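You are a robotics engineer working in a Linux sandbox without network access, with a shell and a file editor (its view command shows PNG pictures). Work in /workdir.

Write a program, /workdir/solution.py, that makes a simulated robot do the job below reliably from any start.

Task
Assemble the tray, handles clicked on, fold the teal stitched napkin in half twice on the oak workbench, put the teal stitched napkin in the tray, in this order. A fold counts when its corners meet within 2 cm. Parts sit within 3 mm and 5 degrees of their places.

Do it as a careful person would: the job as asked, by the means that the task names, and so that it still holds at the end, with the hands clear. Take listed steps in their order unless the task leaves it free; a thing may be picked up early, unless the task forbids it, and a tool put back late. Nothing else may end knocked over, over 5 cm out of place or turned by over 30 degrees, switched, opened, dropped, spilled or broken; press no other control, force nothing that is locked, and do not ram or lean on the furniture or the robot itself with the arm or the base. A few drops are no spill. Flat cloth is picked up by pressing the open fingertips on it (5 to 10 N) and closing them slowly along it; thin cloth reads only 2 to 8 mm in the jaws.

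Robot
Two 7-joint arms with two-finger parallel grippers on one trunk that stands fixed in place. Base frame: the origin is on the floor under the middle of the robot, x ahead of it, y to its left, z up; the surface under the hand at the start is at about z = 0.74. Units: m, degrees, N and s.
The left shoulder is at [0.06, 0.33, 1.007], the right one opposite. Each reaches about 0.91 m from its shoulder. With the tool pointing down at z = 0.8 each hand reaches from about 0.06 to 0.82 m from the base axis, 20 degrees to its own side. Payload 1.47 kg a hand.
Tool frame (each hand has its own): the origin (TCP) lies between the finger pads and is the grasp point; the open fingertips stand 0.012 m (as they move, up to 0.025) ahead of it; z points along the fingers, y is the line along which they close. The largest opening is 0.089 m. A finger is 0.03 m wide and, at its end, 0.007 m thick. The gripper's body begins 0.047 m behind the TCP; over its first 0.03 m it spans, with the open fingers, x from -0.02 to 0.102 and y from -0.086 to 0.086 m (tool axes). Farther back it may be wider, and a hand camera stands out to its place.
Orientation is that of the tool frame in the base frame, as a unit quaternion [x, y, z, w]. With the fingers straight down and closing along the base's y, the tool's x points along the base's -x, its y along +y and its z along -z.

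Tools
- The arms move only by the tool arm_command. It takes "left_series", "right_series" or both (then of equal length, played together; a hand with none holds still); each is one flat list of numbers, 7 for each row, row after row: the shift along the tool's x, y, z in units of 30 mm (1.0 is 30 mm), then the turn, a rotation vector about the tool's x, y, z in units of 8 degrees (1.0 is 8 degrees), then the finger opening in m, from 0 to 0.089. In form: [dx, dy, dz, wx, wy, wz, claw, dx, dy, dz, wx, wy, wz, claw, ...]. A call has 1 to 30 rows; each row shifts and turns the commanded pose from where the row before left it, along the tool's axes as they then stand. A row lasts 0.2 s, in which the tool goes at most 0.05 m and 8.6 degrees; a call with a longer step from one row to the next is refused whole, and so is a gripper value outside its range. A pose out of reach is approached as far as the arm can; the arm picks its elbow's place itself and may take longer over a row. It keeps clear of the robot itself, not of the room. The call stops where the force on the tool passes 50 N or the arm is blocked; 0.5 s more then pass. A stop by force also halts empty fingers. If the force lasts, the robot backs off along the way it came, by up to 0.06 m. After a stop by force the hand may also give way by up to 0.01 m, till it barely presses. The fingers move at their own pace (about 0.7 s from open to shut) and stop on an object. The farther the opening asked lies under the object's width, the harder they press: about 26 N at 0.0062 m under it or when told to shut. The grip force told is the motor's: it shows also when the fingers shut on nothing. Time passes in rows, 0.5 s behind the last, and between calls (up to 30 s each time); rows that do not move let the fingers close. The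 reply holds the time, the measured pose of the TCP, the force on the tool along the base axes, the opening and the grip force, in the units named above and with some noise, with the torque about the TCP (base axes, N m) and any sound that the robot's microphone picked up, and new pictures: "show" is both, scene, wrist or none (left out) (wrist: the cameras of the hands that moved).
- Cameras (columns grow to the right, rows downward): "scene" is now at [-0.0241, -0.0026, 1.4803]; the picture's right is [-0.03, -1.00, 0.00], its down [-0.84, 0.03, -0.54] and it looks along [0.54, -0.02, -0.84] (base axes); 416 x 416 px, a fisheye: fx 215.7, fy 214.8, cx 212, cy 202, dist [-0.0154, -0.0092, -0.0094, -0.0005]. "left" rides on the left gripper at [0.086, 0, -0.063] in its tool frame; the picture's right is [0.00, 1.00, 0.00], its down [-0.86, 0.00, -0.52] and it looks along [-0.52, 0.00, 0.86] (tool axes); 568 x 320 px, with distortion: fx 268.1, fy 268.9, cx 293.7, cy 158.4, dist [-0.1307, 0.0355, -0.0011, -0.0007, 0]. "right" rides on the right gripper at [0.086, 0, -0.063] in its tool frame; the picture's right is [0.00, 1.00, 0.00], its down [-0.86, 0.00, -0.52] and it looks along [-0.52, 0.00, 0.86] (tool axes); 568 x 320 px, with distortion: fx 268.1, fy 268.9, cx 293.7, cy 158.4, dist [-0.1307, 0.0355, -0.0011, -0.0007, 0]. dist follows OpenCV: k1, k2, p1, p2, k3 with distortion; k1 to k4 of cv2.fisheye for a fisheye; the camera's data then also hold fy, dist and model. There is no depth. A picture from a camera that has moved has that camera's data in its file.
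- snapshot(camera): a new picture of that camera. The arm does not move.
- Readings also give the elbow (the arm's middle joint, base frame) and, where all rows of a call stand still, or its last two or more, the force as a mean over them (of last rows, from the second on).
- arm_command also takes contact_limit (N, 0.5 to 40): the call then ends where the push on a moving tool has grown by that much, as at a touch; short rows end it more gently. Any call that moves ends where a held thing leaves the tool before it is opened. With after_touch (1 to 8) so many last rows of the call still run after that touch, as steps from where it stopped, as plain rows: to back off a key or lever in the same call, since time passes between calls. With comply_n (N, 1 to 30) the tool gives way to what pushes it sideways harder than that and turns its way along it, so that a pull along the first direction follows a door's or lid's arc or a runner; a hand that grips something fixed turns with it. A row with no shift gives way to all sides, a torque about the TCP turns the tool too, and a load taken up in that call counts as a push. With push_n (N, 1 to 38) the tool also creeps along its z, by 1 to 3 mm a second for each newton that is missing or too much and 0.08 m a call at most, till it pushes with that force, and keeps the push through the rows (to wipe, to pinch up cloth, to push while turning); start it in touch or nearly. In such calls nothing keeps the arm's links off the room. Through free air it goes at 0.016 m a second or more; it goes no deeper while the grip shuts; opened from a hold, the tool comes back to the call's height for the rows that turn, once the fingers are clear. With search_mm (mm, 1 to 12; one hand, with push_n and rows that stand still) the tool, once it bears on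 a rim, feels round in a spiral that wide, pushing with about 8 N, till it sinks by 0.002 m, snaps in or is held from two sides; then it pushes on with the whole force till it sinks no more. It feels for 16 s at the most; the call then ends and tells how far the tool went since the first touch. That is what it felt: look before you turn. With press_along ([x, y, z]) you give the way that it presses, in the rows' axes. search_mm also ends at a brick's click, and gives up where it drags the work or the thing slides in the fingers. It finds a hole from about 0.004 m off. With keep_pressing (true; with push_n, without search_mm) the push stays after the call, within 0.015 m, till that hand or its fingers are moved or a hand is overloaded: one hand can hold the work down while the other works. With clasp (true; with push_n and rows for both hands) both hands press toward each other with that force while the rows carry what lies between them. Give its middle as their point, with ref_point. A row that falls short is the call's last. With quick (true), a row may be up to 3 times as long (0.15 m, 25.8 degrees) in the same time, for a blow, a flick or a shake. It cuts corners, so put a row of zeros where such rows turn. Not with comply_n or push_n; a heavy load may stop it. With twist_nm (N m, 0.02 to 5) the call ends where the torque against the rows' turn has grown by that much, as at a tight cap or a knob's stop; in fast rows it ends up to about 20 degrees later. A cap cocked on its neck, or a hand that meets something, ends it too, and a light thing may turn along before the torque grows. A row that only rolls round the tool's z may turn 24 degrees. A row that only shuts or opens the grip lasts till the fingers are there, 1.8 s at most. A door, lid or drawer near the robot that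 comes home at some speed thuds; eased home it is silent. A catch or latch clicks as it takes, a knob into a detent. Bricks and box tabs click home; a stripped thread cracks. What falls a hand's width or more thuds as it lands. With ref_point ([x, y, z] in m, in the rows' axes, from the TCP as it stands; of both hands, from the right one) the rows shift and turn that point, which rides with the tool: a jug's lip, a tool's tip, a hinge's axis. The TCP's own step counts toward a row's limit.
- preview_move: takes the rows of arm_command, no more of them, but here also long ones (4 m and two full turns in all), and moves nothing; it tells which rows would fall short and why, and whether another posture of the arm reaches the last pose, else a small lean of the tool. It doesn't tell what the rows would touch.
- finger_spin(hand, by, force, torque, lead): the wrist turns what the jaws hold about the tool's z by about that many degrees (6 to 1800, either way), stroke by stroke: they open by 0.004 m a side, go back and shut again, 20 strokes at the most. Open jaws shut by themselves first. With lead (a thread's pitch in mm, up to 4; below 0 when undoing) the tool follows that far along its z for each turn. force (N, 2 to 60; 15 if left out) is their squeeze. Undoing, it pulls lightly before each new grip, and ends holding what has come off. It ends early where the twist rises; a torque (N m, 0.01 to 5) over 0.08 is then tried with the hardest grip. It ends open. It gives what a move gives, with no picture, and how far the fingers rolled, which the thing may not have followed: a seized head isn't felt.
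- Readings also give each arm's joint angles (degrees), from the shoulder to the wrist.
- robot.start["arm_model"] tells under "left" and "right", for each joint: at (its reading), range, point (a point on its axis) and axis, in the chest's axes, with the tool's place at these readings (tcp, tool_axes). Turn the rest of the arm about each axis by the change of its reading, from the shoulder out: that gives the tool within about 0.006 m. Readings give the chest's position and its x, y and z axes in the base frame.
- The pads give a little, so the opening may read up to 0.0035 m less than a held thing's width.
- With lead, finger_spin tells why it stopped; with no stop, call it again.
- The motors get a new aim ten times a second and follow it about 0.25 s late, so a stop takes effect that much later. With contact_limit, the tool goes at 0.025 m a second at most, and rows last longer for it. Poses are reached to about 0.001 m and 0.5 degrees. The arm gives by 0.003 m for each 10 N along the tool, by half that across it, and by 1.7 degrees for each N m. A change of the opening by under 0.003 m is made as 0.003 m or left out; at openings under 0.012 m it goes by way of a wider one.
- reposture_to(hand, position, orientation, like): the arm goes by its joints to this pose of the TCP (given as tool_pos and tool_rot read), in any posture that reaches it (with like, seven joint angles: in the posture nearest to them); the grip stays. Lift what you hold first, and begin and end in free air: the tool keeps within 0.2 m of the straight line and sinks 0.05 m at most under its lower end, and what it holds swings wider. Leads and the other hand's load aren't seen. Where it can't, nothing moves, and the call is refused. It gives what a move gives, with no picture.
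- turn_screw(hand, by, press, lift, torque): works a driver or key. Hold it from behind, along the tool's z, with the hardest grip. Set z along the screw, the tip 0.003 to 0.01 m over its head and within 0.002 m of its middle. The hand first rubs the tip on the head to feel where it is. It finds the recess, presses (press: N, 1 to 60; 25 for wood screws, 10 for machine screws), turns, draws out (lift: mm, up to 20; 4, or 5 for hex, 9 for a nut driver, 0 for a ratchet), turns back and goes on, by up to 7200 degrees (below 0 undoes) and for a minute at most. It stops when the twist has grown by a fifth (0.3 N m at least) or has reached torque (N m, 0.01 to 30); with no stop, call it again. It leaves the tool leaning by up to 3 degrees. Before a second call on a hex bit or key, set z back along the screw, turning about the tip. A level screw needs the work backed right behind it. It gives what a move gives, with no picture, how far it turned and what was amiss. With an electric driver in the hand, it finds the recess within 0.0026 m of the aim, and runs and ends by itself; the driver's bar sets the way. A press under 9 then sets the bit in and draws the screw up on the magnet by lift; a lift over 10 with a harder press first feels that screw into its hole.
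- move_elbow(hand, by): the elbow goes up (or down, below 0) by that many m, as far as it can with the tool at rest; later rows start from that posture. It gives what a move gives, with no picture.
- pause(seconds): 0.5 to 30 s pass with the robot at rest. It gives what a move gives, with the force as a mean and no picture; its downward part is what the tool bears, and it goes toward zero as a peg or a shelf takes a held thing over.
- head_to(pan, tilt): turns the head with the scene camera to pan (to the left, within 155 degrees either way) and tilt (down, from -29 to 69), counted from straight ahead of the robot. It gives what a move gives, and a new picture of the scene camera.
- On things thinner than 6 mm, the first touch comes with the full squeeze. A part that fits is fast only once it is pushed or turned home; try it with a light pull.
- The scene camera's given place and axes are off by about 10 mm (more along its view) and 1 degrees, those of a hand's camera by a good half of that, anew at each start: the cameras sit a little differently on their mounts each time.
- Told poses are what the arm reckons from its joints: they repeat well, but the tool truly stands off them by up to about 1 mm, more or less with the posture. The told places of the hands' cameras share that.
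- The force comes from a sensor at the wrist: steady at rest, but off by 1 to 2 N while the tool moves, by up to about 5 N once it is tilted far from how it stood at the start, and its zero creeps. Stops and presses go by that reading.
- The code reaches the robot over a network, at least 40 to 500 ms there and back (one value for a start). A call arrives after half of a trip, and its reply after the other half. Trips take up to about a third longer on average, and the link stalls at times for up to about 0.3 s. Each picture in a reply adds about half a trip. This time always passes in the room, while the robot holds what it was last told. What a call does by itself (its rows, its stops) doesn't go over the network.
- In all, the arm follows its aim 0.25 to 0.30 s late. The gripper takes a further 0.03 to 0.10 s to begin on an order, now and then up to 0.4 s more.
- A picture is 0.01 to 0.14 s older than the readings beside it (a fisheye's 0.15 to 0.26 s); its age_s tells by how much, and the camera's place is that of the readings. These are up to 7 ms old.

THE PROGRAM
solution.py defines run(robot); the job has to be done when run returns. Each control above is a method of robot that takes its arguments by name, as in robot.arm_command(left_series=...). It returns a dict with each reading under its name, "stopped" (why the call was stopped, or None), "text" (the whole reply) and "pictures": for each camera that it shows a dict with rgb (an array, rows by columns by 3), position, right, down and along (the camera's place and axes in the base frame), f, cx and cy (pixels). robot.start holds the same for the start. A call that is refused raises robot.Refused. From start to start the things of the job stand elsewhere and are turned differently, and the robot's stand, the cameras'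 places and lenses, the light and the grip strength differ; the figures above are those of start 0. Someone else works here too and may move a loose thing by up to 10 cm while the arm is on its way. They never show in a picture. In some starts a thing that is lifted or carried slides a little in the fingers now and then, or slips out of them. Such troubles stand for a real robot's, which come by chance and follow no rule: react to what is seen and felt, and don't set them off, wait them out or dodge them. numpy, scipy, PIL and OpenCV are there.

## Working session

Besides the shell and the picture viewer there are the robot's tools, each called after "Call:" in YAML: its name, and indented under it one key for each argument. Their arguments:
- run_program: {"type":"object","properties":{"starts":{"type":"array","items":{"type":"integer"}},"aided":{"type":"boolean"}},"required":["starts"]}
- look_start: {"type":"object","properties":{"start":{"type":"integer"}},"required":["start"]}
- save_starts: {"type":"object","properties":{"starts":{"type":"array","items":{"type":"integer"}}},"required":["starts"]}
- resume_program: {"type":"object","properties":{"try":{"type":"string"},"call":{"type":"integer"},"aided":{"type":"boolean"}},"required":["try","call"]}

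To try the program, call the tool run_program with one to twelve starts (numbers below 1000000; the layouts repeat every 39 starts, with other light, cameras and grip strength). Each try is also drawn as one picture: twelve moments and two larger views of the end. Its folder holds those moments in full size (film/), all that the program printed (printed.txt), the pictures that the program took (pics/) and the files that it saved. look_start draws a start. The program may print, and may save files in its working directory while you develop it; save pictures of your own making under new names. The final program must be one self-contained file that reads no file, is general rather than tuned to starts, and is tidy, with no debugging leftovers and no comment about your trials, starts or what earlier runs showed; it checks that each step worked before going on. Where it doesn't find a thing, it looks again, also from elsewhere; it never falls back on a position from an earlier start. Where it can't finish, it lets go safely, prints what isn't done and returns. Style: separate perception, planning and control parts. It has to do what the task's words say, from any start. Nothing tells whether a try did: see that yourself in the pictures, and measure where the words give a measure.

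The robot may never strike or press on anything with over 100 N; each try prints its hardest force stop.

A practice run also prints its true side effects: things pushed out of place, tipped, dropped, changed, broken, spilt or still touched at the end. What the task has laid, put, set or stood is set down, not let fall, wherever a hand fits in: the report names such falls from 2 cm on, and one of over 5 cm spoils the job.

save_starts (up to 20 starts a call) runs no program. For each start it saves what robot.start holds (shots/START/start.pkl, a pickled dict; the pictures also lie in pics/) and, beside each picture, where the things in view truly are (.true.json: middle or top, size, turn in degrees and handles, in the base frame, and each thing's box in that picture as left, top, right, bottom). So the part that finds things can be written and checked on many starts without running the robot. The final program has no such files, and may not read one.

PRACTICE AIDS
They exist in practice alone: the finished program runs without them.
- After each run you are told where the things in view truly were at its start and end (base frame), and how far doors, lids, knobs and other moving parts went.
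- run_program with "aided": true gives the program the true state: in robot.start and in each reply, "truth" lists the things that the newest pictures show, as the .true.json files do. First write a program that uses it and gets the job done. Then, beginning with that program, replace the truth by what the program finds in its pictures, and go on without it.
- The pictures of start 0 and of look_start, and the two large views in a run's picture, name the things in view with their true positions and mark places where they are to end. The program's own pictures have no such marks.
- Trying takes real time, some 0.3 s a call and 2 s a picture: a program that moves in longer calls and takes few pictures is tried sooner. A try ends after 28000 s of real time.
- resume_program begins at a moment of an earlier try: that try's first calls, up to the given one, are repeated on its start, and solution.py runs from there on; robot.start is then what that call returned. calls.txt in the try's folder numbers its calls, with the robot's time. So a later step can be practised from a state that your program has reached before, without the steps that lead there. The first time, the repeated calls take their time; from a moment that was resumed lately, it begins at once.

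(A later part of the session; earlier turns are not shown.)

View /workdir/dev/v.png

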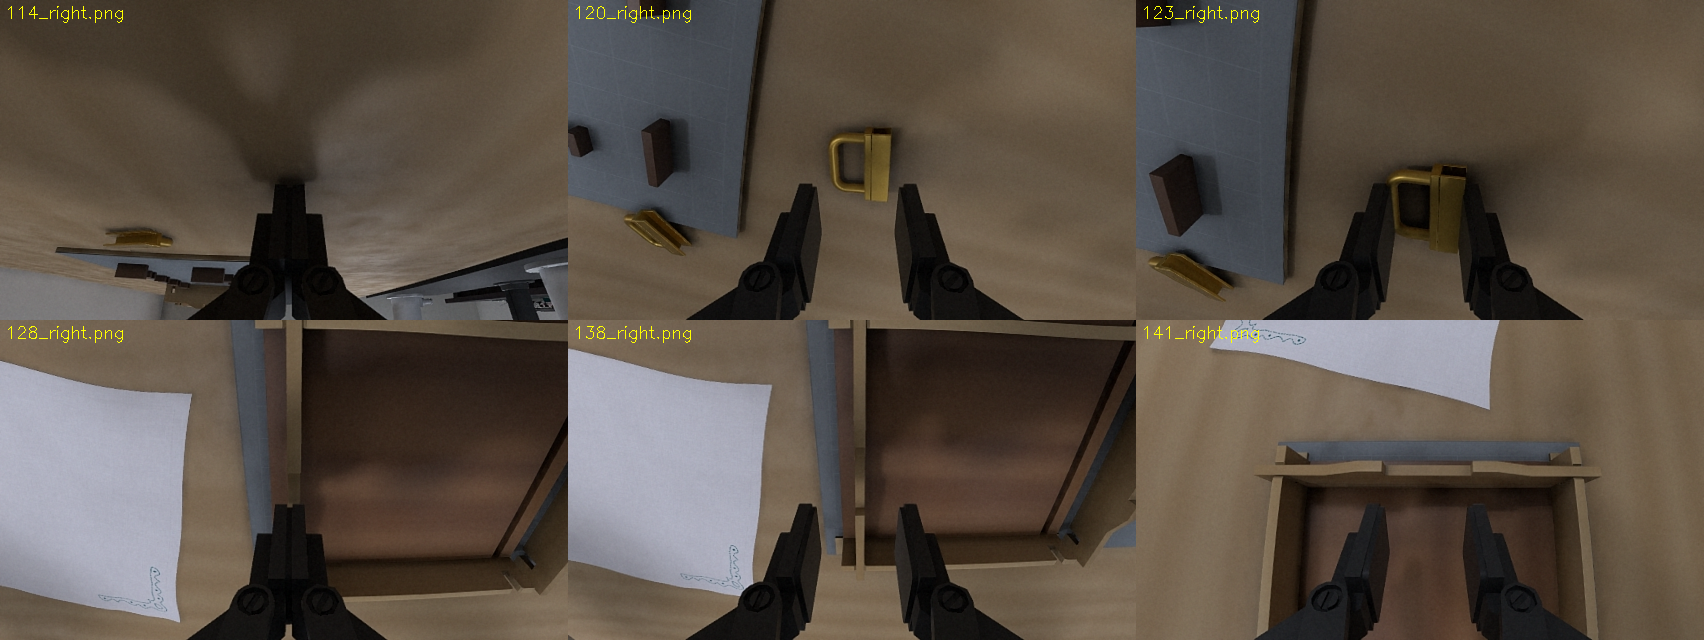

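```bash
cd /workdir && ls . src dev runs && cat src/00_head.py src/10_kit.py src/20_camera.py
```

```text
.:
__pycache__
dev
pics
runs
shots
solution.py
src
start0

dev:
build.sh
c0.npy
devtools.py
dv.py
kin0.py
lib0.py
m0.png
m1.png
meas.py
mont.py
sol.py
summ.py
summ.txt
summ2.py
t_calib.py
v.png
v2.png
x_calib.py
x_h1.py
x_h2.py
x_side1.py

runs:
002_start1
004_start0
006_start0
007_start0
008_start0
008_start22
008_start24
008_start9
009_start0
010_start0
011_start0

src:
00_head.py
10_kit.py
20_camera.py
50_control.py
"""Assemble the napkin tray, click its handles on, fold the napkin twice and lay it in the tray."""
import cv2
import numpy as np
from scipy.ndimage import map_coordinates
from scipy.optimize import least_squares
from scipy.spatial.transform import Rotation

MM = 0.001
X, Y, Z = np.eye(3)


class Failed(Exception):
    """A step did not work out."""


# ======================================================================================
# Geometry
# ======================================================================================
def unit(v):
    return np.asarray(v, float) / np.linalg.norm(v)


def turn(axis, degrees):
    return Rotation.from_rotvec(unit(axis) * np.radians(degrees)).as_matrix()


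def rotation(vector):
    return cv2.Rodrigues(np.asarray(vector, float))[0]


def rotation_vector(matrix):
    return Rotation.from_matrix(matrix).as_rotvec()


def wrap(degrees):
    return (degrees + 180.0) % 360.0 - 180.0


def heading(v):
    return np.degrees(np.arctan2(v[1], v[0]))


def direction(degrees):
    return np.array([np.cos(np.radians(degrees)), np.sin(np.radians(degrees)), 0.0])


class Pose:
    """A rigid frame: position p and axes R (columns)."""

    def __init__(self, p=(0, 0, 0), R=np.eye(3)):
        self.p, self.R = np.array(p, float), np.array(R, float)

    def __matmul__(self, other):
        return Pose(self.p + self.R @ other.p, self.R @ other.R)

    def __call__(self, points):
        return np.asarray(points, float) @ self.R.T + self.p

    def inv(self):
        return Pose(-self.R.T @ self.p, self.R.T)

    def shifted(self, shift):
        return Pose(self.p + shift, self.R)

    def turned(self, axis, degrees, about=None):
        about = self.p if about is None else about
        R = turn(axis, degrees)
        return Pose(about + R @ (self.p - about), R @ self.R)

    def nudged(self, six):
        """This pose after a small shift and turn given in its own axes."""
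        return self @ Pose(six[:3], rotation(six[3:6]))


def tool_axes(facing, pitch=0.0):
    """Fingers down, the camera's side towards `facing`; pitch swings the fingertips that way."""
    return turn(Z, facing) @ np.diag([1.0, -1.0, -1.0]) @ turn(Y, pitch)


# ======================================================================================
# The kit and the gripper, as measured (mm in the edge lists, m elsewhere)
# ======================================================================================
# Kit frame: origin under the tray's middle at bench level, z up, the rack towards -y.
BOARD_TOP, GROOVE_FLOOR, BASE_TOP = 6 * MM, 10 * MM, 14 * MM
BASE_HALF, WALL_AT = 98 * MM, 83 * MM
BOARD_X, BOARD_Y = (-110 * MM, 110 * MM), (-385 * MM, 115 * MM)
RACK = [("notched", -145 * MM), ("plain", -191 * MM), ("notched", -237 * MM), ("plain", -283 * MM)]
# Side frame: origin in the middle of the lower edge, x along the side, z up.
SIDE_THICKNESS, SIDE_HEIGHT, HUMP_HEIGHT = 6 * MM, 34 * MM, 42 * MM
# The hand camera in the tool frame.
CAMERA_SEAT = Pose([0.086, 0.0, -0.063], np.array([[0, 1, 0], [-0.8549, 0, -0.5188], [-0.5188, 0, 0.8549]]).T)


def fingertip_depth(opening):
    """How far the fingertips stand ahead of the TCP: they swing forward as they close."""
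    return np.sqrt(0.055 ** 2 - (opening / 2 - 0.009) ** 2) - 0.030


# ======================================================================================
# Perception: cameras and edge fitting
# ======================================================================================
class Lens:
    """What is learnt about one camera: its true seat on the mount and its true optics."""

    PRIOR = np.array([6 * MM] * 3 + [0.012] * 3 + [0.01, 2.0, 2.0, 0.01])

    def __init__(self):
        self.error = np.zeros(10)      # shift, turn, focal scale, centre, radial term


class View:
    """One picture, with the mapping between its pixels and the base frame."""

    def __init__(self, picture, lens):
        self.lens, self.data = lens, picture
        u, _, vt = np.linalg.svd(np.array([picture["right"], picture["down"], picture["along"]]).T)
        self.told = Pose(picture["position"], u @ vt)
        self.fisheye = picture.get("model") == "fisheye"
        self.rgb = picture["rgb"].astype(np.float32)
        self.height, self.width = self.rgb.shape[:2]
        self.wood = cv2.GaussianBlur(self.rgb @ np.float32([0.5, 0.5, 0.0]), (0, 0), 0.6)

    def pose(self, error=None):
        return self.told.nudged(self.lens.error if error is None else error)

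    def _to_pixels(self, q, error):
        d = self.data
        k = np.asarray(d["dist"], float)
        x, y = np.moveaxis(q[..., :2] / np.maximum(q[..., 2:], 1e-3), -1, 0)
        r2 = x * x + y * y
        if self.fisheye:
            r = np.sqrt(r2) + 1e-12
            t = np.arctan(r)
            scale = t * (1 + k[0] * t ** 2 + k[1] * t ** 4 + k[2] * t ** 6 + k[3] * t ** 8) / r
            u, v = x * scale, y * scale
        else:
            scale = 1 + (k[0] + error[9]) * r2 + k[1] * r2 ** 2 + k[4] * r2 ** 3
            u = x * scale + 2 * k[2] * x * y + k[3] * (r2 + 2 * x * x)
            v = y * scale + k[2] * (r2 + 2 * y * y) + 2 * k[3] * x * y
        zoom = 1 + error[6]
        return np.stack([u * d["f"] * zoom + d["cx"] + error[7], v * d["fy"] * zoom + d["cy"] + error[8]], -1)

    def project(self, points, error=None):
        error = self.lens.error if error is None else error
        return self._to_pixels(self.pose(error).inv()(points), error)

    def rays(self, pixels):
        """Directions (base frame) in which a hand camera sees these pixels."""
        pixels = np.asarray(pixels, float)
        q = np.ones(pixels.shape[:-1] + (3,))
        q[..., :2] = 0.0
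        for _ in range(12):
            q[..., :2] += (pixels - self._to_pixels(q, self.lens.error)) / self.data["f"]
        return q @ self.pose().R.T

    def on_level(self, pixels, z):
        origin, rays = self.pose().p, self.rays(pixels)
        return origin + rays * ((z - origin[2]) / np.minimum(rays[..., 2:], -1e-3))

    def inside(self, pixels, border=2):
        return ((pixels[..., 0] > border) & (pixels[..., 0] < self.width - 1 - border)
                & (pixels[..., 1] > border) & (pixels[..., 1] < self.height - 1 - border))

    def sample(self, image, pixels):
        return map_coordinates(image, [pixels[..., 1], pixels[..., 0]], order=1, mode="nearest")


class Edges:
    """Points on a part's edges, with each edge's direction and the way off the bright face."""

    def __init__(self, segments, spacing=4 * MM):
        points, along, outward = [], [], []
        for a, b, out in segments:
            a, b = np.array(a) * MM, np.array(b) * MM
            count = max(2, int(round(np.linalg.norm(b - a) / spacing)) + 1)
            points += list(np.linspace(a, b, count))
            along += [unit(b - a)] * count
            outward += [out] * count
        self.points, self.along, self.outward = (np.array(v, float) for v in (points, along, outward))

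    def match(self, view, pose, span, usable=None, least=3.0):
        """Look across each edge for the step down in brightness.

        Gives the matched model points, the picture's normals there and the pixels found.
        """
        world = pose(self.points)
        pixels = view.project(world)
        tangent = view.project(world + 1e-4 * self.along @ pose.R.T) - pixels
        normal = np.c_[-tangent[:, 1], tangent[:, 0]]
        normal /= np.linalg.norm(normal, axis=1, keepdims=True) + 1e-12
        away = view.project(world + 1e-4 * self.outward @ pose.R.T) - pixels
        normal *= np.sign((away * normal).sum(1))[:, None]
        keep = view.inside(pixels, 4) & (True if usable is None else usable(view, world, pixels))
        pixels, normal = pixels[keep], normal[keep]
        offsets = np.arange(-span - 1.0, span + 1.01, 0.25)
        line = pixels[:, None] + offsets[None, :, None] * normal[:, None]
        side = np.c_[normal[:, 1], -normal[:, 0]][:, None]
        profile = sum(view.sample(view.wood, line + k * side) for k in (-1, 0, 1)) / 3
        drop, offsets = profile[:, :-6] - profile[:, 6:], offsets[3:-3]
        best = np.clip(np.argmax(drop * np.exp(-0.35 * (offsets / span) ** 2), axis=1), 1, len(offsets) - 2)
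        rows = np.arange(len(best))
        a, b, c = drop[rows, best - 1], drop[rows, best], drop[rows, best + 1]
        found = offsets[best] + 0.25 * np.clip(0.5 * (a - c) / np.minimum(a - 2 * b + c, -1e-6), -1, 1)
        good = (b > least) & (np.abs(found) < span)
        return self.points[keep][good], normal[good], (pixels + found[:, None] * normal)[good]


def edge_misfit(view, pose, match, error=None):
    points, normal, pixels = match
    return ((view.project(pose(points), error) - pixels) * normal).sum(1)


def softened(residuals, scale):
    """Residuals whose squares grow slowly beyond `scale`, so that false matches count little."""
    return np.sign(residuals) * scale * np.sqrt(np.log1p((residuals / scale) ** 2))


def hidden_by(boxes, eye, points):
    """Which points cannot be seen from the eye; boxes are (pose, half size) pairs."""
    hidden = np.zeros(len(points), bool)
    for pose, half in boxes:
        to_box = pose.inv()
        start = to_box(eye)
        step = to_box(points) - start
        step[np.abs(step) < 1e-9] = 1e-9
        t1, t2 = (-half - start) / step, (half - start) / step
        enter, leave = np.minimum(t1, t2).max(1), np.maximum(t1, t2).min(1)
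        hidden |= (enter < leave) & (enter > 0) & (enter < 0.985)
    return hidden
```

```bash
cd /workdir && cat src/50_control.py dev/devtools.py dev/build.sh dev/dv.py dev/x_side1.py dev/x_h2.py
```

```text
# ======================================================================================
# Control
# ======================================================================================
class Arm:
    """One arm: its readings, its reach, and straight or piecewise moves of the tool."""

    OPEN = 0.089
    WRIST_BACK, WRIST_OFFSET, STRETCH = 0.247, 0.076, 0.6485

    def __init__(self, robot, hand, readings):
        self.robot, self.hand, self.readings = robot, hand, readings
        self.opening = min(self.OPEN, self.read("grip_width"))
        model = readings["arm_model"][hand]
        chest = Pose(readings["chest position"], np.array(readings["chest axes"]).T)
        self.shoulder = chest(model["point"][0])
        self.zero_angles = np.radians(model["at"])
        self.joint_points = chest(model["point"])
        self.joint_axes = np.array([unit(chest.R @ a) for a in model["axis"]])
        self.zero_tool = chest @ Pose(model["tcp"], np.array(model["tool_axes"]).T)
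        self.limits = np.radians(model["range"])
        self.heard = ""

    def read(self, name):
        return self.readings[f"{self.hand}_{name}"]

    @property
    def pose(self):
        return Pose(self.read("tool_pos"), Rotation.from_quat(self.read("tool_rot")).as_matrix())

    @property
    def force(self):
        return np.array(self.read("force"))

    @property
    def width(self):
        return self.read("grip_width")

    def spare_reach(self, pose):
        """How much farther the arm could stretch at this pose of the tool (m)."""
        v = pose.p - self.WRIST_BACK * pose.R[:, 2] - self.shoulder
        along = v @ pose.R[:, 2]
        across = np.sqrt(max(v @ v - along ** 2, 0.0)) - self.WRIST_OFFSET
        return self.STRETCH - np.hypot(along, across)

    def wrist_roll(self, pose):
        """The tool's turn away from facing straight out from the shoulder (degrees)."""
        wrist = pose.p - self.WRIST_BACK * pose.R[:, 2]
        return wrap(self._split(pose.R)[0] - heading(wrist - self.shoulder))

    @staticmethod
    def _split(R):
        """Axes as (facing, lean): the upright tool's heading and the turn that leans it."""
        axis = np.cross(-Z, R[:, 2])
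        lean = axis * np.arctan2(np.linalg.norm(axis), -R[2, 2]) / max(np.linalg.norm(axis), 1e-9)
        return heading(rotation(lean).T @ R[:, 0]), lean

    def _forward(self, angles):
        frame, points, axes = Pose(), [], []
        for point, axis, angle in zip(self.joint_points, self.joint_axes, angles - self.zero_angles):
            points.append(frame(point))
            axes.append(frame.R @ axis)
            R = rotation(axis * angle)
            frame = frame @ Pose(point - R @ point, R)
        return frame @ self.zero_tool, np.array(points), np.array(axes)

    def _elbow_up_angles(self, goal):
        angles = np.radians([0.0, 0.0, 0.0, 100.0, 0.0, 80.0, 0.0])
        for _ in range(80):
            tool, points, axes = self._forward(angles)
            error = np.r_[goal.p - tool.p, 0.3 * rotation_vector(goal.R @ tool.R.T)]
            J = np.r_[np.cross(axes, tool.p - points).T, 0.3 * axes.T]
            J[:, 2] = 0.0
            step = J.T @ np.linalg.solve(J @ J.T + 1e-4 * np.eye(6), error)
            angles = np.clip(angles + step * min(1.0, 0.3 / max(np.abs(step).max(), 1e-9)), *self.limits.T)
        return np.degrees(angles)

    def call(self, control, **arguments):
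        reply = getattr(self.robot, control)(**arguments)
        self.readings.update(reply)
        self.heard = reply["text"]
        return reply

    def reposture(self, goal):
        """Go to the pose with the elbow up and the wrist in the middle of its range."""
        self.call("reposture_to", hand=self.hand, position=goal.p.tolist(),
                  orientation=Rotation.from_matrix(goal.R).as_quat().tolist(),
                  like=self._elbow_up_angles(goal).tolist())

    def between(self, a, b, step, turn_step=7.5):
        """Poses from a (left out) to b; the wrist goes the way round that keeps it in range."""
        (facing, lean_a), (facing_b, lean_b) = self._split(a.R), self._split(b.R)
        swing = self.wrist_roll(b) - self.wrist_roll(a)
        swing += wrap(facing_b - facing - swing)
        angle = np.hypot(swing, np.degrees(np.linalg.norm(lean_b - lean_a))) * 1.1
        count = int(max(1, np.ceil(np.linalg.norm(b.p - a.p) / step), np.ceil(angle / turn_step)))
        return [Pose(a.p + t * (b.p - a.p), rotation(lean_a + t * (lean_b - lean_a)) @ tool_axes(facing + t * swing))
                for t in np.arange(1, count + 1) / count]

    def rows(self, poses, start=None):
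        last, rows = start or self.pose, []
        for pose in poses:
            change = last.inv() @ pose
            rows.append([*(change.p / 0.03), *(np.degrees(rotation_vector(change.R)) / 8.0), self.opening])
            last = pose
        return rows

    def still(self, count):
        return [[0.0] * 6 + [self.opening] for _ in range(count)]

    def play(self, rows, **options):
        """Run the rows; gives why they were stopped, or None."""
        for first in range(0, len(rows), 30):
            series = [float(value) for row in rows[first:first + 30] for value in row]
            stopped = self.call("arm_command", **{f"{self.hand}_series": series}, **options)["stopped"]
            if stopped:
                return stopped
        return None

    def move(self, *goals, step=0.04, rest=0, **options):
        poses = [self.pose]
        for goal in goals:
            poses += self.between(poses[-1], goal, step)
        return self.play(self.rows(poses[1:]) + self.still(rest), **options)

    def jog(self, shift, **options):
        return self.move(self.pose.shifted(shift), **options)

    def grip(self, opening, rest=1):
        self.opening = float(np.clip(opening, 0.0, self.OPEN))
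        return self.play(self.still(rest))

    def look(self):
        return self.call("snapshot", camera=self.hand)["pictures"][self.hand]

# ---- development only ----
import builtins, pickle, time, os
_log=open('log.txt','w')
def print(*a,**k):
    builtins.print(*a,file=_log,flush=True,**k)
def truth(rd,name):
    return [t for t in rd['truth'] if t['name']==name]
def save(name,obj):
    pickle.dump(obj,open(name+'.pkl','wb'))
def mm(v): return np.round(np.asarray(v)*1000,2)
def dg(v): return np.round(np.degrees(v),2)
#!/bin/bash
# usage: build.sh [experiment.py]
cd /workdir
if [ -z "$1" ]; then cat src/*.py > solution.py; else cat src/*.py dev/devtools.py "$@" > solution.py; fi
cat src/*.py > dev/sol.py
python3 -m py_compile solution.py
import sys,pickle,time,json,glob,os; sys.path.insert(0,'/workdir/dev')
from sol import *
np.set_printoptions(linewidth=200,suppress=True,precision=2)
def rect(view,pose,U,V,u0,u1,v0,v1,off=(0,0,0),k=8,gain=1.5,step=5):
    u=np.arange(u0,u1,1/k);v=np.arange(v1,v0,-1/k)
    P=(np.array(off)+u[None,:,None]*np.array(U)+v[:,None,None]*np.array(V))*MM
    m=view.project(pose(P)).astype(np.float32)
    im=np.clip(cv2.remap(view.rgb[:,:,::-1].copy(),m[...,0],m[...,1],cv2.INTER_CUBIC)*gain,0,255).astype(np.uint8)
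    for a in range(-300,300,step):
        x=int(round((a-u0)*k));y=int(round((v1-a)*k))
        if 0<=x<im.shape[1]: im[::8,x]=(0,255,0); cv2.putText(im,str(a),(x+1,10),0,0.35,(0,255,255),1)
        if 0<=y<im.shape[0]: im[y,::8]=(0,255,0); cv2.putText(im,str(a),(1,y-1),0,0.35,(0,255,255),1)
    return im
def tile(ims,cols,out='dev/v.png'):
    H=max(i.shape[0] for i in ims);W=max(i.shape[1] for i in ims)
    ims=[cv2.copyMakeBorder(i,0,H-i.shape[0],0,W-i.shape[1],0) for i in ims]
    while len(ims)%cols: ims.append(ims[0]*0)
    cv2.imwrite(out,np.vstack([np.hstack(ims[r:r+cols]) for r in range(0,len(ims),cols)]))
def ld(f): return pickle.load(open(f,'rb'))
def groove_edges(g=3.25,c=83):
    S=[]
    for s in(-1,1):
        for e in(-1,1):
            S.append(((-76,s*c+e*g,14),(76,s*c+e*g,14),(0,-e,0)))
            S.append(((s*c+e*g,-76,14),(s*c+e*g,76,14),(-e,0,0)))
    return S
G=Edges(groove_edges())
def calibrate(R,T):
    lens=Lens(); V=[]
    def view(target,dist,facing,pitch):
        A=tool_axes(facing,pitch)
        g=Pose(target-A@np.array([-0.52,0,0.855])*dist-A@np.array([0.086,0,-0.063]),A)
        if R.spare_reach(g)<0.005: return
        R.move(g,rest=3); V.append(View(R.look(),lens))
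    view(T+[0,0,0],0.26,0,20); view(T,0.21,80,25); view(T,0.23,-110,-10); view(T,0.20,0,5)
    def usable(view,world,px):
        tool=view.told@CAMERA_SEAT.inv()
        boxes=[(tool@Pose([0,s*0.060,-0.018]),np.array([0.019,0.019,0.034])) for s in(-1,1)]
        boxes.append((Pose(T+[0,-0.145,0.027]),np.array([.098,.003,.021])))
        return ~hidden_by(boxes,view.pose().p,world)
    x=np.zeros(10); pri=np.r_[Lens.PRIOR[:6],.02,.02,.01,.1]
    B=lambda x:Pose(T+x[6:9],turn(Z,np.degrees(x[9])))
    for span in(12,6,3,2,1.5):
        M=[G.match(v,B(x),span,usable) for v in V]
        f=lambda y:np.concatenate([softened(edge_misfit(v,B(y*pri),m,np.r_[(y*pri)[:6],0,0,0,0]),span/4)/0.5 for v,m in zip(V,M)]+[y])
        r=least_squares(f,x/pri,max_nfev=8); x=r.x*pri; lens.error[:6]=x[:6]
    print('calib',mm(x[:3]),dg(x[3:6]),mm(x[6:9]),dg(x[9]))
    return lens,B(x)
def run(robot):
    rd=dict(robot.start); R=Arm(robot,'right',rd); L=Arm(robot,'left',rd)
    T=np.array(truth(rd,'tray')[0]['top'])-[0,0,0.014]
    L.reposture(Pose([0.40,0.50,1.0],tool_axes(25)))
    R.reposture(Pose([0.45,-0.25,1.0],tool_axes(0)))
    lens,K=calibrate(R,T); save('cal',(lens.error,K.p,K.R))
    def sides(): return [(t['centre'],t['yaw'],t['tilt'],t['foot_top_z']) for t in rd['truth'] if 'side' in t['name']]
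    def snap(n): 
        p=R.look(); save(n,p); print(n,sides(),R.read('tool_pos'),R.read('force'),R.width)
    def go(g,**k):
        s=R.move(g,**k); print('  go',s,mm(R.pose.p-g.p),dg(rotation_vector(R.pose.R@g.R.T)),R.read('force'),R.read('ft_torque'),R.read('joint angles'),[l for l in R.heard.split('\n') if 'sound' in l or 'heard' in l])
    for k,(iy,pitch,s,dest) in enumerate([(1,15,-0.01,Pose([0.083,0,0.010],turn(Z,90))),(3,0,-0.0,Pose([-0.083,0,0.010],turn(Z,90))),(0,20,-0.01,Pose([0,0.083,0.010])),(2,0,-0.0,Pose([0,-0.083,0.010]))]):
        S=K@Pose([0,RACK[iy][1],0.006]); A=tool_axes(0,pitch)
        depth=fingertip_depth(0.006)*np.cos(np.radians(pitch))+0.015*np.sin(np.radians(pitch))
        grasp=Pose([s,0,0.014+depth],A)
        R.opening=0.026
        go((S@grasp).shifted(Z*0.05),rest=2); snap(f'a{k}')
        go(S@grasp,rest=1); R.grip(0.0,2); print(R.heard if k==0 else '')
        go((S@grasp).shifted(Z*0.06),rest=2); snap(f'b{k}')
        D=K@dest@grasp
        go(D.shifted(Z*0.06)); h=0.010 if k<2 else 0.038
        go(D.shifted(Z*h),rest=3); snap(f'c{k}')
        go(D.shifted(-Z*0.002),step=0.003,contact_limit=6); print(R.heard if k==0 else ''); snap(f'd{k}')
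        R.grip(0.026,1); go(D.shifted(Z*0.07),rest=2); snap(f'e{k}')
def run(robot):
    rd=dict(robot.start); rd.setdefault('arm_model',pickle.load(open('/workdir/shots/0/start.pkl','rb'))['arm_model'])
    R=Arm(robot,'right',rd); L=Arm(robot,'left',rd)
    def hs(): return [(t['centre'],t['yaw'],t['tilt'],t['foot_top_z']) for t in rd['truth'] if 'handle' in t['name']][:1]
    def snap(n,A=R): 
        p=A.look(); save(n,p); print(n,hs(),R.read('tool_pos'),R.width)
    def go(g,**k):
        s=R.move(g,**k); print('  go',s and s[:70],mm(R.pose.p-g.p),R.read('force'),R.read('joint angles'),[l for l in R.heard.split('\n') if not l.startswith(('right','clock','stopped'))])
    def aim(A,target,dist,facing,pitch):
        M=tool_axes(facing,pitch); A.move(Pose(target-M@np.array([-0.52,0,0.855])*dist-M@np.array([0.086,0,-0.063]),M),rest=3)
    R.opening=0.065; tip=fingertip_depth(0.044)
    H=Pose([0.449,-0.541,0.7440],turn(X,-97))
    pitch=70; A=tool_axes(-90,pitch); c=H([0,0,-0.018+0.009]); c[2]=0.7412
    g=Pose(c-A@np.array([-0.015,0,tip]),A)
    go(Pose([0.45,-0.55,0.85],tool_axes(0))); go(g.shifted(Z*0.06)); go(g.shifted(Z*0.01)); go(g,rest=1); R.grip(0,2); snap('e')
    rel=H.inv()@R.pose
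    go(g.shifted(Z*0.04))
    U=Pose([0.45,-0.55,0.758])
    go((U@rel).shifted(Z*0.03)); go((U@rel).shifted(Z*0.004),rest=1); snap('f'); go((U@rel).shifted(-Z*0.003),step=0.002,contact_limit=3); snap('g')
    R.grip(0.065); go((U@rel).shifted(Z*0.06),rest=1); snap('h')
    t=[t for t in rd['truth'] if 'handle' in t['name']][0]; U=Pose(t['centre'],turn(Z,wrap(2*t['yaw'])/2)); U.p+=[0,0.001,0]
    R.opening=0.035
    rel=Pose([0,0,-0.018+0.006+fingertip_depth(0.01)],tool_axes(0))
    go((U@rel).shifted(Z*0.05),rest=1); snap('i'); go(U@rel,rest=1); R.grip(0,2); snap('j')
    go((U@rel).shifted(Z*0.08))
    D=Pose([0.5883,0.0600,0.784+0.018-0.010])@rel
    go(D.shifted(Z*0.045)); go(D.shifted(Z*0.022),rest=3); snap('k')
    L.move(Pose([0.588,0.17,0.85],tool_axes(-90,20)),rest=2) if 0 else None
    go(D.shifted(-Z*0.004),step=0.002,contact_limit=5); snap('l')
    go(D.shifted(-Z*0.008),step=0.002,contact_limit=15); snap('m')
    go(D.shifted(-Z*0.008),step=0.002,contact_limit=15); snap('n')
    R.grip(0.035); go(D.shifted(Z*0.05),rest=1); snap('o')
    aim(R,D.p+[0,0,-0.02],0.14,90,45); snap('p')
```

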